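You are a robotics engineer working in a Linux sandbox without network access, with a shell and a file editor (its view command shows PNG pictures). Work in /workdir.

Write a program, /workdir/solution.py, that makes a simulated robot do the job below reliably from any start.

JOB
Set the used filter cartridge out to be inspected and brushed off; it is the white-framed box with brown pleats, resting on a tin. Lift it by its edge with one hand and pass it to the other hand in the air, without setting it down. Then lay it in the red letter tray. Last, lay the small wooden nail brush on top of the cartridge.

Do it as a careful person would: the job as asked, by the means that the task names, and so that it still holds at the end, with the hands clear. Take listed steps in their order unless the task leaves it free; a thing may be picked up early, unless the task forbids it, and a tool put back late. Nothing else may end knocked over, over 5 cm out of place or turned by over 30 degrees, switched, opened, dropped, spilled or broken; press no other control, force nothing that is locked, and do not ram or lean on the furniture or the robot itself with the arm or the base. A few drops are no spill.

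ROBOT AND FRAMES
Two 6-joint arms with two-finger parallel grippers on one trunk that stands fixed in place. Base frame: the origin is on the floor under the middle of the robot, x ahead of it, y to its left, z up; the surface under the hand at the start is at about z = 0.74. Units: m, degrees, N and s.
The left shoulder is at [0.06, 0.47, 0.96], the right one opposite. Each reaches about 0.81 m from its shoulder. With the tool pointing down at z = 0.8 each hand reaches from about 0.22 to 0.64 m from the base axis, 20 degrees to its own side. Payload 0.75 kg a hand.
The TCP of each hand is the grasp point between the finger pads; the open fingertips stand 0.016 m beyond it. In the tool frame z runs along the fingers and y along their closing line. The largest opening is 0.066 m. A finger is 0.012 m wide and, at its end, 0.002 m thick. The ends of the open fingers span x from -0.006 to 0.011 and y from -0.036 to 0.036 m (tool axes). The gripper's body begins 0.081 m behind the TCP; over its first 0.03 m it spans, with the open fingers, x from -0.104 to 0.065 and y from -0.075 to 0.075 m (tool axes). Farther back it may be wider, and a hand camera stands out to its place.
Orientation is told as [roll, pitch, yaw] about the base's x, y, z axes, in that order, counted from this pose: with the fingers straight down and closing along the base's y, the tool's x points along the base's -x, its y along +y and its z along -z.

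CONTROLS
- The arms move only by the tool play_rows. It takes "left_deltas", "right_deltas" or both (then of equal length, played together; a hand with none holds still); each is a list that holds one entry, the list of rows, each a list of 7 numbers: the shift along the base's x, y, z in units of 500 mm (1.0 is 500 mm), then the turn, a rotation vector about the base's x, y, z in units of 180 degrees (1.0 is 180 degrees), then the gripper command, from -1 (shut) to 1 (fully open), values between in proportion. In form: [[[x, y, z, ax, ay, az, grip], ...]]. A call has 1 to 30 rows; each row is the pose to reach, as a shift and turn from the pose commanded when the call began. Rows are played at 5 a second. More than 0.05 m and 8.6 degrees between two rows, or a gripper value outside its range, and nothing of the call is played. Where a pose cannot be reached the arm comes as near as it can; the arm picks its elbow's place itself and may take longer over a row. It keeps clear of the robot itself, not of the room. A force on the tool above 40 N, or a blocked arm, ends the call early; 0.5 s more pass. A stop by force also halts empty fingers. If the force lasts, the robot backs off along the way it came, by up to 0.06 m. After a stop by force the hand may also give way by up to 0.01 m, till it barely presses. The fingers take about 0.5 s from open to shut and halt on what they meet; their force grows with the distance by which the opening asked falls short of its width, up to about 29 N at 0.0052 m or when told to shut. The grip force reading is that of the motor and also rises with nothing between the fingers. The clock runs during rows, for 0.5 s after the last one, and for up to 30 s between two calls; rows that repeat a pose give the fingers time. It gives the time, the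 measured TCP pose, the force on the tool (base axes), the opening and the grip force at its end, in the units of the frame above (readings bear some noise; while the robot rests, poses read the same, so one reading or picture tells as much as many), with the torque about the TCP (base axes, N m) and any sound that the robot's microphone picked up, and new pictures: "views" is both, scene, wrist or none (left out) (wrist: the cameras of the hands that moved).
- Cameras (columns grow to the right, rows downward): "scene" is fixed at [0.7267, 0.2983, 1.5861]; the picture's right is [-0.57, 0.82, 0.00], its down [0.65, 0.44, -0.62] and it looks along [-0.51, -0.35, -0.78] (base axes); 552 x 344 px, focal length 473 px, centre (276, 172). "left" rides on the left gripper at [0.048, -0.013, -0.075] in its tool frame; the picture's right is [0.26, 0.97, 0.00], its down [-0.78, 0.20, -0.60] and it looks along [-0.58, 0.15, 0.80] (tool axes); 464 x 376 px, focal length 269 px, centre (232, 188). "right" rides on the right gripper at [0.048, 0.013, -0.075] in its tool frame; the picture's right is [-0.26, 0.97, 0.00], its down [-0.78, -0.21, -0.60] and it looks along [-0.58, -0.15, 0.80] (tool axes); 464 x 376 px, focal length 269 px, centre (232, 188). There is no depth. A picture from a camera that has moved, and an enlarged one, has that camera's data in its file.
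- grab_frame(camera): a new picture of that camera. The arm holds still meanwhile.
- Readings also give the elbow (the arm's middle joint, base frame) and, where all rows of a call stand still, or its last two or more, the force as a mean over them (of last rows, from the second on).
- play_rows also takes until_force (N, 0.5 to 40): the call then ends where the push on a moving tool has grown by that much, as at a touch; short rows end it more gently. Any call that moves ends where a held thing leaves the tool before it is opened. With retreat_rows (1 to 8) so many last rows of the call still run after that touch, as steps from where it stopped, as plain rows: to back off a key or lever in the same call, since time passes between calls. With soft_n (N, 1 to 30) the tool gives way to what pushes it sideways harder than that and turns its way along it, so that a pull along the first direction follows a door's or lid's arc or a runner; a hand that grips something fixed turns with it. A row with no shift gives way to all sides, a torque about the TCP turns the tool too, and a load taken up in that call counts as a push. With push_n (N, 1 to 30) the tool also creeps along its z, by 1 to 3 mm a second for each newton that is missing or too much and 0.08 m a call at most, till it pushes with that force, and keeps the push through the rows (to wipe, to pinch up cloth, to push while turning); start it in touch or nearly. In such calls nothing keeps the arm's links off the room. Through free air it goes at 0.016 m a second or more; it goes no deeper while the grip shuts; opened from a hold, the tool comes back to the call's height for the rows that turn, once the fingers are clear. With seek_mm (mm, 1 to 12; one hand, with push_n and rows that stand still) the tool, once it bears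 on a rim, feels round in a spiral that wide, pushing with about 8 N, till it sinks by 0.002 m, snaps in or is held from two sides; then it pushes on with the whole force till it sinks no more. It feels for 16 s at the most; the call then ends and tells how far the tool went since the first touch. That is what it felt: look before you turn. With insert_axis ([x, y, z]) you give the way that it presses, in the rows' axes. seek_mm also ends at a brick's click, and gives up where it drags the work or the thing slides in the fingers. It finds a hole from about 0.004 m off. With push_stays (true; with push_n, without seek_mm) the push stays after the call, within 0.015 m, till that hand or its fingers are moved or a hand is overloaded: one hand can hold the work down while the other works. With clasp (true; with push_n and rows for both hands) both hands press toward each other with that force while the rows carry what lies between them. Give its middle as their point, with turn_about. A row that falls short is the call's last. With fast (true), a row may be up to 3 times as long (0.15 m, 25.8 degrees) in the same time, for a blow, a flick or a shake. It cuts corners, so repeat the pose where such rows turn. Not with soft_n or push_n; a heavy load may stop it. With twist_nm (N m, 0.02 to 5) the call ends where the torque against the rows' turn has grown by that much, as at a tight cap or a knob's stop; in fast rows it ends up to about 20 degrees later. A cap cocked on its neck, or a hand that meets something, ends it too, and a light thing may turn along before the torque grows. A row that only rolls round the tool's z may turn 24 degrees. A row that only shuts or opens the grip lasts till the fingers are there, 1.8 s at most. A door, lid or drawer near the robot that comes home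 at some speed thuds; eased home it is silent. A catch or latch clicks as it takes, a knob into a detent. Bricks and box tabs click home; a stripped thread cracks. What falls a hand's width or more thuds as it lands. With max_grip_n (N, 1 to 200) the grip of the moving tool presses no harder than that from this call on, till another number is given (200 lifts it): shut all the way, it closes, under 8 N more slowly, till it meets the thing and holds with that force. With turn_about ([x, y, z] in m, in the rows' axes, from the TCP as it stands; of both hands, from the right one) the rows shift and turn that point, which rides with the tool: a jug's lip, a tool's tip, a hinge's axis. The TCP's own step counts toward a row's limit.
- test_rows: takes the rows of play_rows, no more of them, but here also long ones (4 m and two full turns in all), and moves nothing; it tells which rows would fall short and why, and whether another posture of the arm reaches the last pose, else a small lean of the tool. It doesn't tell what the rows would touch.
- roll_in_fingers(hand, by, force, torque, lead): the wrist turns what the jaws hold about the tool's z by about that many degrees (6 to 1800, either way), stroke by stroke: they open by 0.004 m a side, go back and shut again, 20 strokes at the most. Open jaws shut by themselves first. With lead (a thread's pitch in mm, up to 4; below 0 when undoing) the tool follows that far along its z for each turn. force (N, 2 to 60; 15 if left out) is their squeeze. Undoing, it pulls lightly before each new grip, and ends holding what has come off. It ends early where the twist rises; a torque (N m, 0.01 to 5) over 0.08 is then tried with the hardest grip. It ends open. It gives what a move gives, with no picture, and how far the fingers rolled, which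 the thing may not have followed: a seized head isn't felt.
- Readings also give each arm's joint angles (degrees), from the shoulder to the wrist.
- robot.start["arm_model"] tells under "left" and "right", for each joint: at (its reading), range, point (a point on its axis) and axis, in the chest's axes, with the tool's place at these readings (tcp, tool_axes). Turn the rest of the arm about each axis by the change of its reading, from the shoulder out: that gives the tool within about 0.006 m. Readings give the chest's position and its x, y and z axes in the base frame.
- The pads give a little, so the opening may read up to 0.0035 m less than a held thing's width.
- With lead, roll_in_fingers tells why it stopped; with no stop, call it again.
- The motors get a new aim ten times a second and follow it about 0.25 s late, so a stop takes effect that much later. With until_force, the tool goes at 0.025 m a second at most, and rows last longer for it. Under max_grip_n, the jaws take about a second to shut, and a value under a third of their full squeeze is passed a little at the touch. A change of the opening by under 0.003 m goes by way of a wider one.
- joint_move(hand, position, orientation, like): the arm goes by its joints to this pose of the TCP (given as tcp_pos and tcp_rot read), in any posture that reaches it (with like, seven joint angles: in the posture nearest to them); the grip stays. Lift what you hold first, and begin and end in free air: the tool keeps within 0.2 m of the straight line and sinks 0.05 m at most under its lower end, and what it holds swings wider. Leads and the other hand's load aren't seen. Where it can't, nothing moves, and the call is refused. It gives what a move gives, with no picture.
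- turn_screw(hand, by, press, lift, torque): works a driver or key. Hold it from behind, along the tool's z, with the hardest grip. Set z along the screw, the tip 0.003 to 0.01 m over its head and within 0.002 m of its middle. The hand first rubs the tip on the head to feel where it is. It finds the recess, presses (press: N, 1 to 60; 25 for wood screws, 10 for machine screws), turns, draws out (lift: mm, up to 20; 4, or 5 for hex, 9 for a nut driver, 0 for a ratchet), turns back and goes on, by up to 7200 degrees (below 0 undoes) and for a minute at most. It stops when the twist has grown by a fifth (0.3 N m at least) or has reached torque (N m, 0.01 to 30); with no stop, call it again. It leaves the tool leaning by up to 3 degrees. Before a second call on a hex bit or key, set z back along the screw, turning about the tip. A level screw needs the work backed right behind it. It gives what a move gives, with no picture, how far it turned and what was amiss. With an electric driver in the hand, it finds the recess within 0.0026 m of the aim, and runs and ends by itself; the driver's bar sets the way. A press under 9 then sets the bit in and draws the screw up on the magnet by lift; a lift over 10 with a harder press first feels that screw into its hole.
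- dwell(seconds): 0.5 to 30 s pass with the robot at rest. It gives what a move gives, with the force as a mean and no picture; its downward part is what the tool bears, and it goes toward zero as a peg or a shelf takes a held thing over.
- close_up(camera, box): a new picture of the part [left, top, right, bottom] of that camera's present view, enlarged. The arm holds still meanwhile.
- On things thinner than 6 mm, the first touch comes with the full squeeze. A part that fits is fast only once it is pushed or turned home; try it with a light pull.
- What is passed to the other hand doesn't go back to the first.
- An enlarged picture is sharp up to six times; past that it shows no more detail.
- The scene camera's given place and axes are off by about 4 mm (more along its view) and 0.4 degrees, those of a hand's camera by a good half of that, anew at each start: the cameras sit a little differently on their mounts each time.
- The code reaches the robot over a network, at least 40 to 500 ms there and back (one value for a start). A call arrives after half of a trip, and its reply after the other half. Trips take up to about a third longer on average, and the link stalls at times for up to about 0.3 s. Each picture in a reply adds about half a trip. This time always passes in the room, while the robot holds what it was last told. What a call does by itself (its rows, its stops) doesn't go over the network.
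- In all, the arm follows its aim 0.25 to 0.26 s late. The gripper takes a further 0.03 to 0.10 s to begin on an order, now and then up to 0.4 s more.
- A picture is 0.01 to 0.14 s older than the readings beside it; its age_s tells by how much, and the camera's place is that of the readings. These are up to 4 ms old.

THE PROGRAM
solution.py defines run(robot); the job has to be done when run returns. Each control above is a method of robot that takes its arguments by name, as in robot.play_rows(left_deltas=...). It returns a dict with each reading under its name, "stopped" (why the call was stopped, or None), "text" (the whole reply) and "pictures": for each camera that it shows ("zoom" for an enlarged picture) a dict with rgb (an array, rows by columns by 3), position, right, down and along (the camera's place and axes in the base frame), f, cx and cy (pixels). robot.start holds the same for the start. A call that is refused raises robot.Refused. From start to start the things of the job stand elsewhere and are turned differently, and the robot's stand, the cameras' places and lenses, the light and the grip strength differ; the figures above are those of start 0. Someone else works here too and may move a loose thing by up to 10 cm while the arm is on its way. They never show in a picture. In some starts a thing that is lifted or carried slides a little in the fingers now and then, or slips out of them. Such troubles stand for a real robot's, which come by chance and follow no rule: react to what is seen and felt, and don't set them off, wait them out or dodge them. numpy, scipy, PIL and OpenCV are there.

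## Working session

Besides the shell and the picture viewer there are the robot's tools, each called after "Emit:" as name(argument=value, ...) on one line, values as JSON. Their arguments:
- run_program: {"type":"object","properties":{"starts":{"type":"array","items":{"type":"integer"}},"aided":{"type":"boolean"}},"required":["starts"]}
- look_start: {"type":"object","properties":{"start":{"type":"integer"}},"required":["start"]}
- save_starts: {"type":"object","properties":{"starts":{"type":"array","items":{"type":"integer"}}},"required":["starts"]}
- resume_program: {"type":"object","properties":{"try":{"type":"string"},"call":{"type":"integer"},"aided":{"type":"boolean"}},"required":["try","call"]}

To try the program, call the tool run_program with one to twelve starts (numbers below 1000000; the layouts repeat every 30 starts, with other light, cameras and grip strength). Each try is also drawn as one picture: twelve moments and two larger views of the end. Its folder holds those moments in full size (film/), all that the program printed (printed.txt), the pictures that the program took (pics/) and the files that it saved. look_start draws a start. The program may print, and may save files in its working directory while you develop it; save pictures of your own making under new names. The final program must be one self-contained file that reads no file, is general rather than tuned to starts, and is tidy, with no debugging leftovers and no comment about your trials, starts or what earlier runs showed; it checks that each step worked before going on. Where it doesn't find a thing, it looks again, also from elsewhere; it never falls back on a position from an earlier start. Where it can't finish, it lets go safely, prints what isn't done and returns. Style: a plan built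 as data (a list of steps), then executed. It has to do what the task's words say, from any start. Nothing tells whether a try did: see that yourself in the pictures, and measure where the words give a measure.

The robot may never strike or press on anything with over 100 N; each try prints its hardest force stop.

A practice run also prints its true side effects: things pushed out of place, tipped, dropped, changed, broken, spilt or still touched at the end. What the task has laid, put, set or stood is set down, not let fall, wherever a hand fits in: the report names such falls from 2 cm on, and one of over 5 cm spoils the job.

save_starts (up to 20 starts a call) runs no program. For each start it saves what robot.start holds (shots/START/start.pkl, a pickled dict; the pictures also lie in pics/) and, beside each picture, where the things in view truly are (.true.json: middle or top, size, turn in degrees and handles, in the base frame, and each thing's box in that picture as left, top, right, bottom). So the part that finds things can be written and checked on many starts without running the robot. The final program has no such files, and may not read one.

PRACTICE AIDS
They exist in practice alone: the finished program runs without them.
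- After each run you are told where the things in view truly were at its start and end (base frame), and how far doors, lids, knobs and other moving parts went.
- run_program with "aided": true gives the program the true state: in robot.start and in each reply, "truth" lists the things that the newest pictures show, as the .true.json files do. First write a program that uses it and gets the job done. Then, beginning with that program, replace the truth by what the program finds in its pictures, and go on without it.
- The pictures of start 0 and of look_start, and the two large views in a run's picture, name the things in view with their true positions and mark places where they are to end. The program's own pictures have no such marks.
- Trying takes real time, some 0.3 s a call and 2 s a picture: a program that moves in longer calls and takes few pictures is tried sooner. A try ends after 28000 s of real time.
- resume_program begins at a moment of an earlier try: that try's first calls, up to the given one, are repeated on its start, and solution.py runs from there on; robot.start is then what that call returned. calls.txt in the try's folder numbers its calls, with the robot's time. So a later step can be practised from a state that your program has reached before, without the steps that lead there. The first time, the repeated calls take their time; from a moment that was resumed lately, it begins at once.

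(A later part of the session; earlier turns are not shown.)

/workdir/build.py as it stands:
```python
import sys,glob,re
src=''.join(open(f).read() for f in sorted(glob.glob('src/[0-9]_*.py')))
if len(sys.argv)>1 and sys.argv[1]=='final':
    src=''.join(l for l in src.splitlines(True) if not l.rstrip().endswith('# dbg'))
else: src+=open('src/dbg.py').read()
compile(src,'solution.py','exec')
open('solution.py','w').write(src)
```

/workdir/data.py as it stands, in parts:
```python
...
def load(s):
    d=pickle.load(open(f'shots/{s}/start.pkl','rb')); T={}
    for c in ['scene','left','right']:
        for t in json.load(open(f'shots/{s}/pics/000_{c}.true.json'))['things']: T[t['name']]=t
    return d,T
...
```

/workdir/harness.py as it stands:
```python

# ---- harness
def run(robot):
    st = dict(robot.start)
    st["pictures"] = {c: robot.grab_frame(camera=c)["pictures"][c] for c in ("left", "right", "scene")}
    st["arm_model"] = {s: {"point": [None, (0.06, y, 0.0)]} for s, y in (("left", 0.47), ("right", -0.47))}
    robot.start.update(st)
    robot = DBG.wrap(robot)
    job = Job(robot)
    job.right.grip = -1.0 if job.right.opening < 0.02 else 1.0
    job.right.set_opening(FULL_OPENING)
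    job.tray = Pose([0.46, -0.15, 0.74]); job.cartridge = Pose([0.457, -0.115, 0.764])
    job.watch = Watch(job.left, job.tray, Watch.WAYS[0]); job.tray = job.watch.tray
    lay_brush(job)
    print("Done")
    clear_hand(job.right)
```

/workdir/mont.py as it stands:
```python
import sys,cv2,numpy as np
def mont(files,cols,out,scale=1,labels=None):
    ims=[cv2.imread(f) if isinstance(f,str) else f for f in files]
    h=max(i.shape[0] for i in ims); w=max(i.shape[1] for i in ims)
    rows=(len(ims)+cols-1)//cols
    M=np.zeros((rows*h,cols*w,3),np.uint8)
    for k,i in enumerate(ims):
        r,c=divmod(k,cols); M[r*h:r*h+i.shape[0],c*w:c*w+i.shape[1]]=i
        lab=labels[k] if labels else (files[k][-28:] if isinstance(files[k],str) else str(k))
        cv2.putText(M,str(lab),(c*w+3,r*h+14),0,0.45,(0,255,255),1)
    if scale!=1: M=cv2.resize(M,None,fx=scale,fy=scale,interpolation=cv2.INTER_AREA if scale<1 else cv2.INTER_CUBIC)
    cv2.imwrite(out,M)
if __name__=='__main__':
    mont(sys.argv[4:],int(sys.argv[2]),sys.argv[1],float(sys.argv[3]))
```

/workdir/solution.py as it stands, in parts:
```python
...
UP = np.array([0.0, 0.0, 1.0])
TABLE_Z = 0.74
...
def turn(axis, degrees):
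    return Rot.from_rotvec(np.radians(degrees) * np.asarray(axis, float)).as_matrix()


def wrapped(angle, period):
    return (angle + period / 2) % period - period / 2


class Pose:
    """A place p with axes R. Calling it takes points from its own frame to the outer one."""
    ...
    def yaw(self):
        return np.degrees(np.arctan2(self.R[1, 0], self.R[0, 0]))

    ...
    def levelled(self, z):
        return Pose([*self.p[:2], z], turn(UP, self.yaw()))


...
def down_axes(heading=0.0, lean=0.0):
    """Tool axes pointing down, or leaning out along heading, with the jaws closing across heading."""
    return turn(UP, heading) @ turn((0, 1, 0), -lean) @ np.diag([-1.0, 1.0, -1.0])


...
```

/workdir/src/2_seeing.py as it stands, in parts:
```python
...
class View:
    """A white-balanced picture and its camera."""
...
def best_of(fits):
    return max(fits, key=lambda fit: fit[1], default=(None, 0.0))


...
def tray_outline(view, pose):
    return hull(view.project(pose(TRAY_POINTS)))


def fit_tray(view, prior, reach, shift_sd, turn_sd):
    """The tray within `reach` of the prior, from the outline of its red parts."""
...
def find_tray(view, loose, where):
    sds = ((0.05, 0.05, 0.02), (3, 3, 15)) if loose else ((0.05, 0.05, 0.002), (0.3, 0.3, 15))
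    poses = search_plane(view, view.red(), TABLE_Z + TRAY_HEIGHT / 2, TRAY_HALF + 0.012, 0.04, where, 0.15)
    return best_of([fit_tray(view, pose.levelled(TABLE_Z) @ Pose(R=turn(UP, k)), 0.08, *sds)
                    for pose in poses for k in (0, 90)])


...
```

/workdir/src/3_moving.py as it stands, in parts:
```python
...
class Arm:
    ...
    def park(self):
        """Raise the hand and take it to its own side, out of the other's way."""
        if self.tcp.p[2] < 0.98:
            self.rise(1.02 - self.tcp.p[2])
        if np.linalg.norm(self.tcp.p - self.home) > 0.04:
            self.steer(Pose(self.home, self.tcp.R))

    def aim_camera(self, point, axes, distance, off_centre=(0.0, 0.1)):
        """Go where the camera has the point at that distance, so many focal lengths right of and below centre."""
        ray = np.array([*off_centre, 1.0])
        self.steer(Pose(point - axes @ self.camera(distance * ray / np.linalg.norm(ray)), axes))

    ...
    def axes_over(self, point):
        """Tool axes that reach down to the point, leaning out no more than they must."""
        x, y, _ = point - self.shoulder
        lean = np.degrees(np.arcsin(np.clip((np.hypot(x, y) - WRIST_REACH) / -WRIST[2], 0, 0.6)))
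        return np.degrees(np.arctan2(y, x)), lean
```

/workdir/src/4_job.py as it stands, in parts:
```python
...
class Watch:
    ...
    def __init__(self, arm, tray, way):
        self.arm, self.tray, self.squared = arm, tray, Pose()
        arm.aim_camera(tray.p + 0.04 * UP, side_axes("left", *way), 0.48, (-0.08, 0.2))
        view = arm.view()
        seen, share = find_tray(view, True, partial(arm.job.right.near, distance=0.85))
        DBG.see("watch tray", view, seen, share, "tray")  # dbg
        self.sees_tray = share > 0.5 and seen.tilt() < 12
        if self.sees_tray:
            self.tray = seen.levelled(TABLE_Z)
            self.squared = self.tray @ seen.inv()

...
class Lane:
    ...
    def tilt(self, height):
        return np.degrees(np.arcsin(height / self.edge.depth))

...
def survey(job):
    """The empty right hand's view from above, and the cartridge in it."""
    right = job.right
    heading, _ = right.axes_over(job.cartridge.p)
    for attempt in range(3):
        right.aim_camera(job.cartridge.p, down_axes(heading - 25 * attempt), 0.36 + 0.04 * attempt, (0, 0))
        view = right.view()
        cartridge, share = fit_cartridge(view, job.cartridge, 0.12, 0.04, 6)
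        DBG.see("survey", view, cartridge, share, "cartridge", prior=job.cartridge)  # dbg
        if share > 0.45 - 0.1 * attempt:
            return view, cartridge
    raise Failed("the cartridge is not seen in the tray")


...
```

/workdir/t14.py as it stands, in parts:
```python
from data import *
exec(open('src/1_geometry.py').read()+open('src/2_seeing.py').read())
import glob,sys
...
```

Emit:
run_program(starts=[58,88,51,60,45,43], aided=true)

```text
start 58: the program ran to its end; ended at 160 s after 116 calls; force stops 0; side effects: none; picture: runs/036_start58/film.png
truly, at the start (base frame, m): used filter cassette middle [0.52, 0.3, 0.87], turned -90.0 degrees; offcut tray top [0.48, 0.054, 0.744], turned -173.0 degrees; nail brush middle [0.465, -0.262, 0.757], turned -140.0 degrees; lid middle [0.52, 0.3, 0.828], turned -90.0 degrees; letter tray middle [0.48, 0.054, 0.772], turned -173.0 degrees; key ring tin middle [0.52, 0.3, 0.78], turned -90.0 degrees
truly, at the end (base frame, m): used filter cassette middle [0.512, 0.071, 0.764], turned -173.0 degrees; offcut tray top [0.48, 0.054, 0.744], turned -173.0 degrees; nail brush middle [0.506, 0.032, 0.801], turned -128.0 degrees; lid middle [0.52, 0.3, 0.828], turned -90.0 degrees; key ring tin middle [0.52, 0.3, 0.78], turned -90.0 degrees; letter tray middle [0.48, 0.054, 0.772], turned -173.0 degrees
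truly, parts that move: amber laser shield slides from 0 (shut) to 165 (open) mm: 165 at the start, 165 to 165 on the way, 165 at the end
wrong first guess
Done.

start 88: the program ran to its end; ended at 154 s after 108 calls; force stops 0; side effects: none; picture: runs/036_start88/film.png
truly, at the start (base frame, m): used filter cassette middle [0.52, 0.3, 0.87], turned -90.0 degrees; offcut tray top [0.48, 0.054, 0.744], turned -173.0 degrees; nail brush middle [0.465, -0.262, 0.757], turned -140.0 degrees; letter tray middle [0.48, 0.054, 0.772], turned -173.0 degrees
truly, at the end (base frame, m): used filter cassette middle [0.513, 0.075, 0.764], turned -173.0 degrees; offcut tray top [0.481, 0.055, 0.744], turned -173.0 degrees; nail brush middle [0.508, 0.036, 0.801], turned -129.0 degrees; lid middle [0.52, 0.3, 0.828], turned -90.0 degrees; key ring tin middle [0.52, 0.3, 0.78], turned -90.0 degrees; letter tray middle [0.481, 0.055, 0.772], turned -173.0 degrees
truly, parts that move: amber laser shield slides from 0 (shut) to 165 (open) mm: 165 at the start, 165 to 165 on the way, 165 at the end
Done.

start 51: the program ran to its end; ended at 129 s after 105 calls; force stops 0; side effects: none; picture: runs/036_start51/film.png
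truly, at the start (base frame, m): used filter cassette middle [0.37, 0.15, 0.87], turned -90.0 degrees; offcut tray top [0.384, -0.135, 0.744], turned -4.0 degrees; nail brush middle [0.449, -0.406, 0.757], turned 34.0 degrees; grey spacer middle [0.538, 0.084, 0.748], turned -90.0 degrees; letter tray middle [0.384, -0.135, 0.772], turned -4.0 degrees; metal card middle [0.569, 0.041, 0.743], turned -90.0 degrees; grey spacer middle [0.597, 0.084, 0.748], turned -90.0 degrees; amber laser shield middle [0.772, -0.275, 1.06], slid to 0.165 (shut 0.0, open 0.165)
truly, at the end (base frame, m): used filter cassette middle [0.345, -0.133, 0.764], turned -4.0 degrees; offcut tray top [0.38, -0.136, 0.744], turned -4.0 degrees; nail brush middle [0.349, -0.135, 0.801], turned 47.0 degrees; lid middle [0.37, 0.15, 0.828], turned -90.0 degrees; key ring tin middle [0.37, 0.15, 0.78], turned -90.0 degrees; letter tray middle [0.38, -0.136, 0.772], turned -4.0 degrees; grey spacer middle [0.538, 0.084, 0.748], turned -90.0 degrees
truly, parts that move: amber laser shield slides from 0 (shut) to 165 (open) mm: 165 at the start, 165 to 165 on the way, 165 at the end
Done.

start 60: the program ran to its end; ended at 286 s after 213 calls; force stops 0; side effects: none; picture: runs/036_start60/film.png
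truly, at the start (base frame, m): used filter cassette middle [0.37, 0.2, 0.87], turned -90.0 degrees; offcut tray top [0.353, -0.103, 0.744], turned -179.0 degrees; nail brush middle [0.373, -0.348, 0.757], turned -96.0 degrees; key ring tin middle [0.37, 0.2, 0.78], turned -90.0 degrees; letter tray middle [0.353, -0.103, 0.772], turned -179.0 degrees; metal card middle [0.569, 0.091, 0.743], turned -90.0 degrees; grey spacer middle [0.597, 0.134, 0.748], turned -90.0 degrees
truly, at the end (base frame, m): used filter cassette middle [0.387, -0.109, 0.764], turned 180.0 degrees; offcut tray top [0.353, -0.103, 0.744], turned -179.0 degrees; nail brush middle [0.373, -0.348, 0.757], turned -96.0 degrees; lid middle [0.37, 0.2, 0.828], turned -90.0 degrees; key ring tin middle [0.37, 0.2, 0.78], turned -90.0 degrees; letter tray middle [0.353, -0.103, 0.772], turned -179.0 degrees; grey spacer middle [0.538, 0.134, 0.748], turned -90.0 degrees
truly, parts that move: amber laser shield slides from 0 (shut) to 165 (open) mm: 165 at the start, 165 to 165 on the way, 165 at the end
Stopped: the brush could not be laid on the cartridge. Not done: lay the brush on the cartridge.

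start 45: the program ran to its end; ended at 174 s after 108 calls; force stops 0; side effects: none; picture: runs/036_start45/film.png
truly, at the start (base frame, m): used filter cassette middle [0.42, 0.15, 0.87], turned -90.0 degrees; offcut tray top [0.388, -0.146, 0.744], turned -96.0 degrees; nail brush middle [0.498, -0.377, 0.757], turned -124.0 degrees; key ring tin middle [0.42, 0.15, 0.78], turned -90.0 degrees; letter tray middle [0.388, -0.146, 0.772], turned -96.0 degrees; metal card middle [0.619, 0.041, 0.743], turned -90.0 degrees
truly, at the end (base frame, m): used filter cassette middle [0.384, -0.109, 0.764], turned -96.0 degrees; offcut tray top [0.388, -0.143, 0.744], turned -96.0 degrees; nail brush middle [0.383, -0.1, 0.801], turned -133.0 degrees; lid middle [0.42, 0.149, 0.828], turned -90.0 degrees; letter tray middle [0.388, -0.143, 0.772], turned -96.0 degrees; key ring tin middle [0.42, 0.149, 0.78], turned -90.0 degrees
truly, parts that move: amber laser shield slides from 0 (shut) to 165 (open) mm: 165 at the start, 165 to 165 on the way, 165 at the end
wrong first guess
Done.

start 43: the program ran to its end; ended at 124 s after 95 calls; force stops 0; side effects: none; picture: runs/036_start43/film.png
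truly, at the start (base frame, m): used filter cassette middle [0.37, 0.1, 0.87], turned -90.0 degrees; offcut tray top [0.41, -0.2, 0.744], turned -90.0 degrees; nail brush middle [0.296, -0.457, 0.757], turned 53.0 degrees; letter tray middle [0.41, -0.2, 0.772], turned -90.0 degrees; amber laser shield middle [0.772, -0.325, 1.06], slid to 0.165 (shut 0.0, open 0.165); grey spacer middle [0.538, 0.034, 0.748], turned -90.0 degrees; metal card middle [0.569, -0.009, 0.743], turned -90.0 degrees; metal card middle [0.568, -0.01, 0.74], turned -90.0 degrees
truly, at the end (base frame, m): used filter cassette middle [0.406, -0.166, 0.764], turned -91.0 degrees; offcut tray top [0.41, -0.2, 0.744], turned -90.0 degrees; nail brush middle [0.405, -0.161, 0.801], turned 41.0 degrees; lid middle [0.37, 0.1, 0.828], turned -90.0 degrees; letter tray middle [0.41, -0.2, 0.772], turned -90.0 degrees; key ring tin middle [0.37, 0.1, 0.78], turned -90.0 degrees
truly, parts that move: amber laser shield slides from 0 (shut) to 165 (open) mm: 165 at the start, 165 to 165 on the way, 165 at the end
Done.
```

```bash
cd /workdir && grep -h "find tray\|find cart" runs/036_*/log.txt | grep -v none | cut -c1-120; L=runs/036_start60/log.txt; n=$(grep -n "survey" $L | head -1 | cut -d: -f1); sed -n "$n,$((n+24))p" $L | cut -c1-200; python3 mont.py m.png 4 0.8 $(grep "brush 0\|find brush" $L | head -8 | awk '{printf "runs/036_start60/d%03d.jpg\n",$1}')
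```

```text
  4   5.5 find tray p [ 0.413 -0.204  0.743] yaw -0 tilt 1 share 0.81 err [ 3. -4.  3.] 
  8  10.8 find cartridge p [0.36  0.089 0.857] yaw -4 tilt 4 share 0.78 err [-10. -11. -13.] 
  4   4.9 find tray p [ 0.392 -0.155  0.749] yaw -6 tilt 2 share 0.82 err [ 4. -9.  9.] 
  5   4.9 find cartridge p [0.416 0.15  0.866] yaw 0 tilt 1 share 0.85 err [-4. -0. -4.] 
 19  32.5 find cartridge p [0.432 0.146 0.872] yaw -2 tilt 3 share 0.85 err [12. -4.  2.] 
  4   5.0 find tray p [ 0.404 -0.134  0.742] yaw 88 tilt 2 share 0.46 err [20.  1.  2.] 
  6   7.9 find tray p [ 0.425 -0.087  0.741] yaw 177 tilt 23 share 0.54 err [41. 48.  1.] 
  8  11.4 find tray p [ 0.456 -0.208  0.639] yaw -2 tilt 4 share 0.32 err [  72.  -73. -101.] 
 13  15.9 find cartridge p [0.387 0.147 0.872] yaw -0 tilt 5 share 0.76 err [17. -3.  2.] 
  4   3.7 find tray p [ 0.566 -0.023  0.677] yaw 2 tilt 6 share 0.59 err [ 86. -77. -63.] 
  5   3.7 find cartridge p [0.526 0.311 0.869] yaw -0 tilt 0 share 0.63 err [ 6. 11. -1.] 
 17  21.9 find cartridge p [0.544 0.301 0.863] yaw -3 tilt 1 share 0.54 err [24.  1. -7.] 
 19  24.9 find cartridge p [0.524 0.295 0.861] yaw -3 tilt 1 share 0.98 err [ 4. -5. -9.] 
  4   4.2 find tray p [ 0.363 -0.101  0.737] yaw -85 tilt 2 share 0.47 err [10.  2. -3.] 
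  6   7.5 find tray p [ 0.364 -0.101  0.743] yaw -86 tilt 1 share 0.47 err [11.  2.  3.] 
  8  11.7 find tray p [ 0.414 -0.165  0.629] yaw 5 tilt 1 share 0.51 err [  61.  -62. -111.] 
 13  17.5 find cartridge p [0.36  0.216 0.856] yaw 2 tilt 1 share 0.72 err [-10.  16. -14.] 
  4   3.8 find tray p [ 0.572 -0.02   0.676] yaw 2 tilt 7 share 0.59 err [ 92. -74. -64.] 
  8   9.8 find cartridge p [0.553 0.307 0.869] yaw -4 tilt 2 share 0.51 err [33.  7. -1.] 
 10  12.8 find cartridge p [0.528 0.298 0.867] yaw -3 tilt 1 share 0.98 err [ 8. -2. -3.] 
 89 130.4 survey p [ 0.39  -0.108  0.759] yaw -86 tilt 2 share 0.88 err [ 3.  1. -5.] 
 89 130.4 in tray 26465 -73.2459717446724 2.151974112482668
 89 130.4 on top none | brus [0.373, -0.348, 0.757] y-96.0 t0 z[0.74, 0.774]
 89 130.4 levelled [ 0.3964 -0.1023  0.7649]
 90 130.4 find brush p [ 0.372 -0.344  0.757] yaw 81 tilt 0 share 0.74 err [-1.  4.  0.] 
 91 132.9 TEXT right ['right hand out of reach, approached as far as the arm can: row 2 (row 2: joint 4 at its end (1 is at the shoulder); short by 0.011 m and 4.0 degrees)']
 92 134.4 TEXT right ['right hand out of reach, approached as far as the arm can: row 3 (row 3: joint 4 at its end (1 is at the shoulder); short by 0.009 m and 3.0 degrees)']
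 93 134.4 brush 0.09 p [ 0.381 -0.344  0.775] yaw 89 tilt 1 share 0.65 err [ 8.  4. 18.] in tool [  -9. -203.  185.]
 94 136.6 TEXT right ['right hand out of reach, approached as far as the arm can: row 4 (row 4: joint 4 at its end (1 is at the shoulder); short by 0.017 m and 5.0 degrees)']
 95 136.6 brush 0.04 p [ 0.378 -0.345  0.775] yaw 89 tilt 1 share 0.65 err [ 5.  3. 18.] in tool [  15. -172.  171.]
 97 140.5 TEXT right ['right hand out of reach, approached as far as the arm can: row 5 (row 5: joint 4 at its end (1 is at the shoulder); short by 0.017 m and 5.0 degrees)']
 98 140.5 brush 0.00 p [ 0.376 -0.346  0.771] yaw 90 tilt 1 share 0.63 err [ 3.  2. 14.] in tool [  32. -131.  140.]
103 149.5 TEXT right ['right hand out of reach, approached as far as the arm can: row 3 (row 3: joint 4 at its end (1 is at the shoulder); short by 0.008 m and 3.0 degrees)']
104 149.5 survey p [ 0.386 -0.105  0.757] yaw -85 tilt 1 share 0.74 err [-1.  4. -7.] 
104 149.5 on top none | brus [0.373, -0.348, 0.757] y-96.0 t0 z[0.74, 0.774]
104 149.5 levelled [ 0.3888 -0.103   0.7595]
105 151.9 TEXT right ['right hand out of reach, approached as far as the arm can: row 6 (row 6: joint 4 at its end (1 is at the shoulder); short by 0.011 m and 4.0 degrees)']
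106 151.9 find brush p [ 0.378 -0.346  0.757] yaw 90 tilt 0 share 0.76 err [5. 2. 0.] 
107 154.5 TEXT right ['right hand out of reach, approached as far as the arm can: row 5 (row 5: joint 4, 6 at its end (1 is at the shoulder); short by 0.007 m and 4.0 degrees)']
108 155.7 TEXT right ['right hand out of reach, approached as far as the arm can: row 2 (row 2: joint 4, 6 at its end (1 is at the shoulder); short by 0.014 m and 4.0 degrees)']
109 155.7 brush 0.09 p [ 0.38  -0.349  0.76 ] yaw 90 tilt 3 share 1.00 err [ 7. -1.  3.] in tool [-51. -93. 221.]
110 157.5 TEXT right ['right hand out of reach, approached as far as the arm can: row 2 (row 2: joint 4, 6 at its end (1 is at the shoulder); short by 0.014 m and 4.0 degrees)']
111 157.5 brush 0.04 p [ 0.38  -0.348  0.76 ] yaw 90 tilt 4 share 0.94 err [ 7. -0.  3.] in tool [-59. -92. 213.]
113 160.6 TEXT right ['right hand out of reach, approached as far as the arm can: row 2 (row 2: joint 4, 6 at its end (1 is at the shoulder); short by 0.013 m and 3.0 degrees)']
114 160.6 brush 0.00 p [ 0.379 -0.348  0.76 ] yaw 90 tilt 4 share 0.89 err [ 6. -0.  3.] in tool [-65. -91. 204.]
```

View /workdir/m.png

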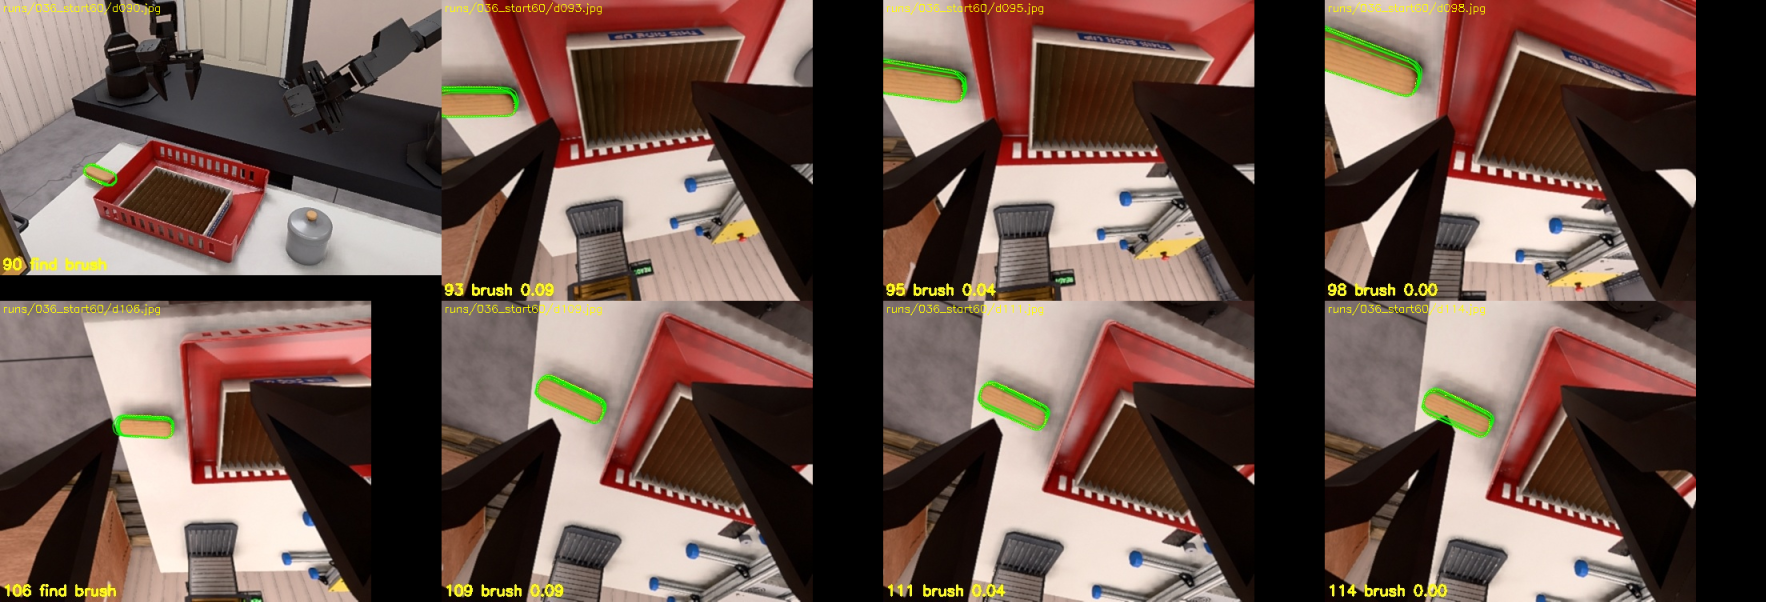

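```bash
cd /workdir && python3 - <<'E'
import pickle, numpy as np, glob
np.set_printoptions(precision=2, suppress=True, linewidth=200)
M=pickle.load(open('runs/036_start60/moves.pkl','rb'))
for m in M:
    if m['side']=='right' and m['n']<92: print(m['n'], m['tcp'][0], np.round(m['q']).astype(int), end=' | \n' if m['n']%1==0 else '')
mod=pickle.load(open('runs/036_start60/model.pkl','rb')); print(mod['right']['range'], mod['right']['at'])
# wrist joint extremes over all logged runs
for side in ('left','right'):
    Q=[(np.abs(np.array([m['q'] for m in pickle.load(open(f,'rb')) if m['side']==side] or [[0]*7])), f) for f in sorted(glob.glob('runs/0[13][3-9]*/moves.pkl'))]
    print(side, [(f[5:16], int(q[:,4].max()), int(q[:,5].min())) for q,f in Q if q[:,4].max()>100 or q[:,5].min()<22])
E
grep "watch tray\|passed\|offered" runs/036_start60/log.txt | cut -c1-200
```

```text
3 [ 0.24 -0.09  1.03] [64 13  0 79  0 89 64] | 
5 [0.27 0.03 1.03] [ 68  49   0  17   0 114  68] | 
7 [ 0.25 -0.24  1.04] [ 51 -11   0 106   0  86  51] | 
11 [ 0.3  -0.27  1.06] [ 39  -9   0 101   0  88  40] | 
32 [ 0.3  -0.16  1.08] [ 28   2   0 100  54  86  -9] | 
36 [ 0.34 -0.17  1.01] [ 20  10   0 132 108  78 -59] | 
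37 [ 0.35 -0.17  1.  ] [ 20  12   0 131 107  79 -60] | 
39 [ 0.35 -0.12  0.93] [ 28  27   0 126 116  79 -71] | 
40 [ 0.35 -0.12  0.93] [ 28  27   0 127 117  79 -72] | 
42 [ 0.34 -0.12  0.94] [ 28  26   0 128 116  79 -71] | 
44 [ 0.34 -0.09  0.94] [ 33  27   0 124 120  76 -70] | 
45 [ 0.34 -0.09  0.94] [ 33  28   0 123 120  76 -69] | 
47 [ 0.34 -0.06  0.94] [ 37  28   0 121 123  73 -69] | 
48 [ 0.34 -0.06  0.94] [ 37  29   0 121 124  73 -69] | 
50 [ 0.34 -0.06  0.94] [ 37  29   0 121 124  73 -69] | 
56 [ 0.43 -0.29  1.03] [  2   9   0 103  58  82 -19] | 
59 [ 0.37 -0.19  1.01] [ 41 -13   0 133  56   4  30] | 
62 [ 0.37 -0.18  1.01] [ 42 -13   0 133  53   4  33] | 
64 [ 0.37 -0.18  1.01] [ 42 -13   0 133  52   3  35] | 
66 [ 0.37 -0.18  1.  ] [ 43 -11   0 133  51   2  36] | 
68 [ 0.37 -0.18  1.  ] [ 43 -11   0 132  50   1  37] | 
70 [ 0.37 -0.17  1.  ] [ 43 -10   0 132  50   1  37] | 
72 [ 0.37 -0.17  0.99] [ 43  -8   0 132  50   1  38] | 
75 [ 0.33 -0.1   0.84] [ 75  32   0 112  98 -57  41] | 
77 [ 0.33 -0.1   0.83] [ 75  33   0 111  99 -56  40] | 
79 [ 0.33 -0.1   0.81] [ 70  31   0 108 116 -47  22] | 
82 [ 0.32 -0.1   0.82] [ 72  30   0 109 117 -48  21] | 
84 [ 0.32 -0.1   0.8 ] [ 72  33   0 109 114 -47  26] | 
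86 [ 0.3  -0.1   0.82] [ 75  29   0 110 118 -50  23] | 
87 [ 0.27 -0.1   0.98] [ 79  11   0 102 132 -69   0] | 
88 [ 0.25 -0.17  0.98] [  60   -8    0  116  176  -56 -129] | 
91 [ 0.26 -0.17  0.99] [  58   -8    0  116  175  -56 -133] | 
[[-175.0, 175.0], [-104.0, 70.0], [0.0, 0.0], [2.0, 178.0], [-175.0, 175.0], [-105.0, 126.0], [-175.0, 175.0]] [51.58, 15.05, 0.0, 78.94, 0.01, 86.75, 51.51]
left [('013_start2/', 116, 66), ('013_start4/', 116, 66), ('013_start5/', 116, 57), ('013_start6/', 116, 58), ('014_start10', 116, 61), ('014_start11', 116, 61), ('014_start12', 116, 60), ('014_start13', 116, 57), ('014_start7/', 116, 60), ('014_start8/', 116, 60), ('014_start9/', 116, 61), ('015_start12', 116, 61), ('015_start4/', 116, 66), ('015_start9/', 116, 60), ('016_start14', 116, 66), ('016_start15', 116, 59), ('016_start16', 117, 62), ('016_start18', 116, 60), ('016_start20', 116, 66), ('016_start23', 116, 63), ('016_start24', 116, 61), ('016_start26', 116, 62), ('017_start19', 115, 69), ('017_start27', 116, 69), ('019_start44', 116, 67), ('036_start43', 116, 58), ('036_start45', 117, 59), ('036_start51', 116, 68), ('036_start58', 115, 68), ('036_start60', 116, 61), ('036_start88', 116, 68)]
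right [('013_start2/', 110, 31), ('013_start28', 84, 19), ('013_start4/', 129, 40), ('013_start5/', 108, 28), ('013_start6/', 126, 30), ('014_start10', 117, 39), ('014_start11', 109, 22), ('014_start12', 130, 26), ('014_start13', 127, 22), ('014_start28', 87, 7), ('014_start7/', 126, 29), ('014_start8/', 111, 21), ('014_start9/', 128, 34), ('015_start12', 128, 25), ('015_start4/', 127, 40), ('015_start9/', 126, 34), ('016_start14', 126, 37), ('016_start15', 107, 37), ('016_start16', 111, 32), ('016_start18', 120, 41), ('016_start20', 111, 29), ('016_start23', 118, 33), ('016_start24', 124, 40), ('016_start26', 120, 35), ('019_start44', 123, 39), ('036_start43', 130, 23), ('036_start45', 108, 36), ('036_start51', 106, 41), ('036_start58', 118, 6), ('036_start60', 175, 1), ('036_start88', 116, 8)]
 34  48.5 offered l [0.378 0.066 0.964] [-89.4, 0.5, -0.1] o 0.0394 g 31.9 | cart [0.357, -0.003, 0.952] y-93.0 t3 z[0.926, 0.978] [0.353, -0.103, 0.772]
 54  74.3 passed r [ 0.342 -0.06   0.939] [90.8, -4.5, -0.7] o 0.0395 g 31.6 | cart [0.359, -0.004, 0.947] y-93.0 t4 z[0.919, 0.974] [0.353, -0.103, 0.772]
 58  83.5 watch tray p [ 0.352 -0.101  0.736] yaw -87 tilt 4 share 0.66 err [-1.  2. -4.] 
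```

```bash
cd /workdir && python3 - <<'E'
import pickle, numpy as np, glob
np.set_printoptions(precision=2, suppress=True, linewidth=200)
for r in ('014_start28','031_start58'):
    M=pickle.load(open(f'runs/{r}/moves.pkl','rb'))
    print(r,[(m['n'], tuple(np.round(m['q'])[4:].astype(int).tolist())) for m in M if m['side']=='right' and m['q'][5]<30][:16])
def sub(path, old, new):
    s = open(path).read()
    assert s.count(old) == 1, (path, old[:50], s.count(old))
    open(path, 'w').write(s.replace(old, new))
sub('src/2_seeing.py','''    return best_of([fit_tray(view, pose.levelled(TABLE_Z) @ Pose(R=turn(UP, k)), 0.08, *sds)
                    for pose in poses for k in (0, 90)])
''','''    fits = [fit_tray(view, pose.levelled(TABLE_Z) @ Pose(R=turn(UP, k)), 0.08, *sds) for pose in poses for k in (0, 90)]
    return best_of([(pose, share) for pose, share in fits if pose and abs(pose.p[2] - TABLE_Z) < 0.04 and pose.tilt() < 12])
''')
sub('src/4_job.py',"share > 0.5 and seen.tilt() < 12","share > 0.5")
sub('src/3_moving.py','''    def aim_camera(''','''    def unwind(self):
        """If the wrist has got bent over backwards, where it soon meets its stops, return it to its first posture."""
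        if self.job.state[self.side + "_joint angles"][5] < 0:
            self.park()
            self.job.state = self.job.robot.joint_move(hand=self.side, position=self.home.tolist(), orientation=[0, 0, 0],
                                                       like=list(self.job.robot.start[self.side + "_joint angles"]))
            self.aim, self.slack = Pose(self.home, down_axes()), np.zeros(3)

    def aim_camera(''')
sub('src/4_job.py','''    right = job.right
    heading, _ = right.axes_over(job.cartridge.p)
''','''    right = job.right
    right.unwind()
    heading, _ = right.axes_over(job.cartridge.p)
''')
E
grep -h "watch tray" runs/01[3-9]*/log.txt runs/03*/log.txt | awk '{print $(NF-3),$(NF-2),$(NF-1),$NF}' | sed 's/.*\[//; s/.* //' | tr -d ']' | sort -n | sed -n '1,3p;$p' | tr '\n' ' '
sed -e 's/job.tray = Pose(\[0.46, -0.15, 0.74\]); job.cartridge = Pose(\[0.457, -0.115, 0.764\])/job.tray = Pose([0.353, -0.103, 0.74], turn(UP, -89)); job.cartridge = Pose([0.387, -0.109, 0.764], turn(UP, 90)); robot.start["right_joint angles"] = [51.58, 15.05, 0.0, 78.94, 0.01, 86.75, 51.51]; job.state = robot.dwell(seconds=0.5)/' harness.py > h2.py; python3 build.py && cat h2.py >> solution.py
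```

```text
014_start28 [(67, (49, 17, -69)), (68, (49, 17, -69)), (70, (59, 10, -72)), (72, (62, 9, -75)), (73, (88, 7, -100)), (75, (86, 7, -98)), (76, (22, 20, -32))]
031_start58 [(71, (39, 15, -55)), (73, (49, 9, -61)), (75, (50, 9, -61)), (76, (73, 7, -84)), (78, (73, 7, -84)), (79, (21, 19, -32)), (81, (20, 18, -30)), (86, (22, 26, -36)), (87, (40, 16, -56)), (89, (55, 12, -71)), (91, (56, 12, -72)), (92, (78, 9, -93)), (94, (78, 9, -93)), (95, (24, 22, -38)), (98, (24, 22, -37)), (99, (25, 22, -38))]
-25. -4. -3. 31. 
```

Emit:
resume_program(try="036_start60", call=87, aided=true)

```text
start 60: the program ran to its end; ended at 177 s after 33 calls; force stops 0; side effects: none; picture: runs/037_start60/film.png
truly, at the start (base frame, m): used filter cassette middle [0.37, 0.2, 0.87], turned -90.0 degrees; offcut tray top [0.353, -0.103, 0.744], turned -179.0 degrees; nail brush middle [0.373, -0.348, 0.757], turned -96.0 degrees; key ring tin middle [0.37, 0.2, 0.78], turned -90.0 degrees; letter tray middle [0.353, -0.103, 0.772], turned -179.0 degrees; metal card middle [0.569, 0.091, 0.743], turned -90.0 degrees; grey spacer middle [0.597, 0.134, 0.748], turned -90.0 degrees
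truly, at the end (base frame, m): used filter cassette middle [0.384, -0.111, 0.764], turned 180.0 degrees; offcut tray top [0.352, -0.103, 0.744], turned -179.0 degrees; nail brush middle [0.392, -0.109, 0.801], turned -137.0 degrees; lid middle [0.37, 0.2, 0.828], turned -90.0 degrees; key ring tin middle [0.37, 0.2, 0.78], turned -90.0 degrees; letter tray middle [0.352, -0.103, 0.772], turned -179.0 degrees; grey spacer middle [0.538, 0.134, 0.748], turned -90.0 degrees
truly, parts that move: amber laser shield slides from 0 (shut) to 165 (open) mm: 165 at the start, 165 to 165 on the way, 165 at the end
Done
```

```bash
cd /workdir && sed -i 's/abs(pose.p\[2\] - TABLE_Z) < 0.04 and/abs(pose.p[2] - TABLE_Z) < 0.05 and/' src/2_seeing.py && python3 build.py final && cat > t21.py <<'E'
import pickle, glob, numpy as np, cv2
exec(open('solution.py').read())
near=lambda y,d: (lambda p: np.linalg.norm((p-np.array([0.06,y,0]))[...,:2],axis=-1)<d)
ims=[]
for f in sorted(glob.glob('runs/036_*/k00[3-9]_find.pkl')):
    k=pickle.load(open(f,'rb'))
    if k['tag']!='find tray' or not k['fingers']: continue
    pic=dict(k['pic']); pic['rgb']=cv2.imdecode(pic['rgb'],1); v=View(pic,'right')
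    t,s=find_tray(v,True,near(-.47,.85)); T=k['known']['letter tray']
    print(f[5:], t and ((t.p-T['centre']+[0,0,.032])*1000).round(), t and round(wrapped(t.yaw()-T['yaw']-90,180)), round(s,2))
    im=pic['rgb'][...,::-1].copy()
    if t: cv2.polylines(im,[np.round(tray_outline(v,t)).astype(np.int32)],True,(0,255,0),1)
    ims.append(cv2.resize(im,None,fx=.7,fy=.7))
while len(ims)%5: ims.append(0*ims[0])
cv2.imwrite('m.png',np.vstack([np.hstack(ims[i:i+5]) for i in range(0,len(ims),5)]))
E
python3 t21.py
```

```text
036_start43/k004_find.pkl [ 3. -4.  3.] 0 0.81
036_start45/k004_find.pkl [ 4. -9.  9.] 0 0.82
036_start51/k004_find.pkl [20.  1.  2.] 2 0.46
036_start51/k006_find.pkl [ 30.   9. -21.] 2 0.5
036_start51/k008_find.pkl [ 13.  -4. -12.] 4 0.24
036_start58/k004_find.pkl [ 20. -20.  -5.] -3 0.43
036_start60/k004_find.pkl [10.  2. -3.] 4 0.47
036_start60/k006_find.pkl [11.  2.  3.] 3 0.47
036_start60/k008_find.pkl [-1. -1. -7.] 4 0.33
036_start88/k004_find.pkl [ 27. -18.  -9.] -3 0.43
```

View /workdir/m.png

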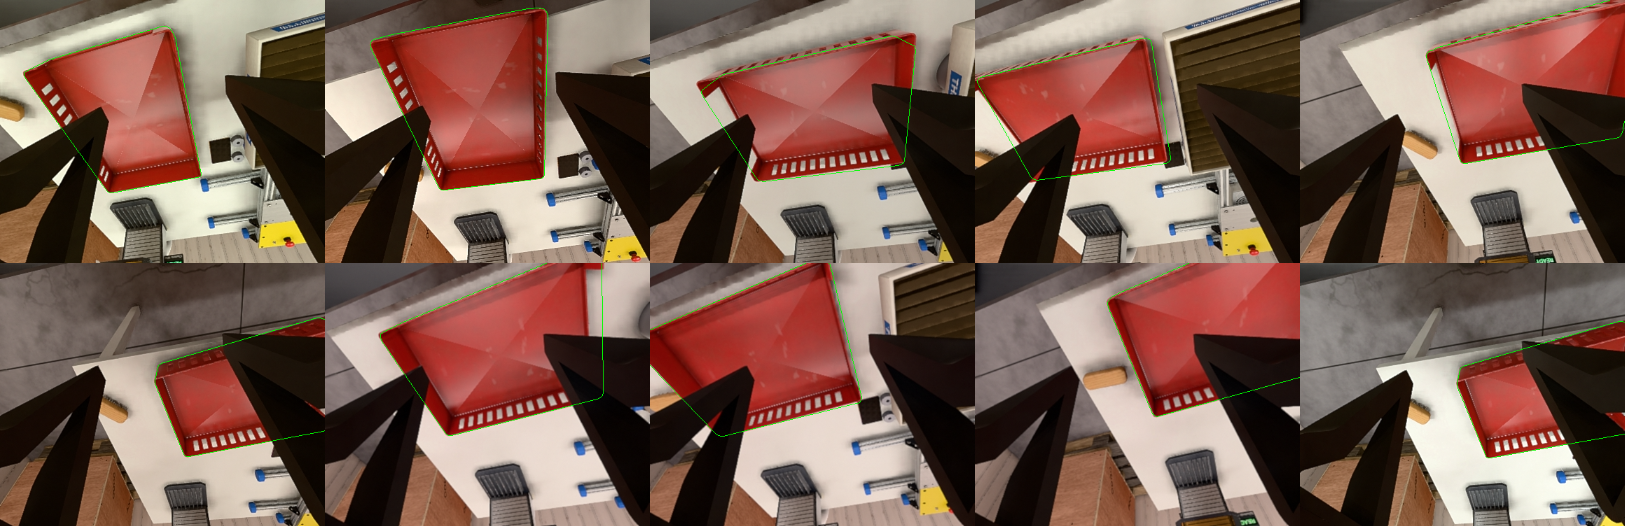

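```bash
cd /workdir && cp solution.py final_v2.py && grep -n -i "dbg\|sabotage\|truth" solution.py; awk 'length>125{print FILENAME": "FNR": "length}' solution.py
```

```text
(no output)
```

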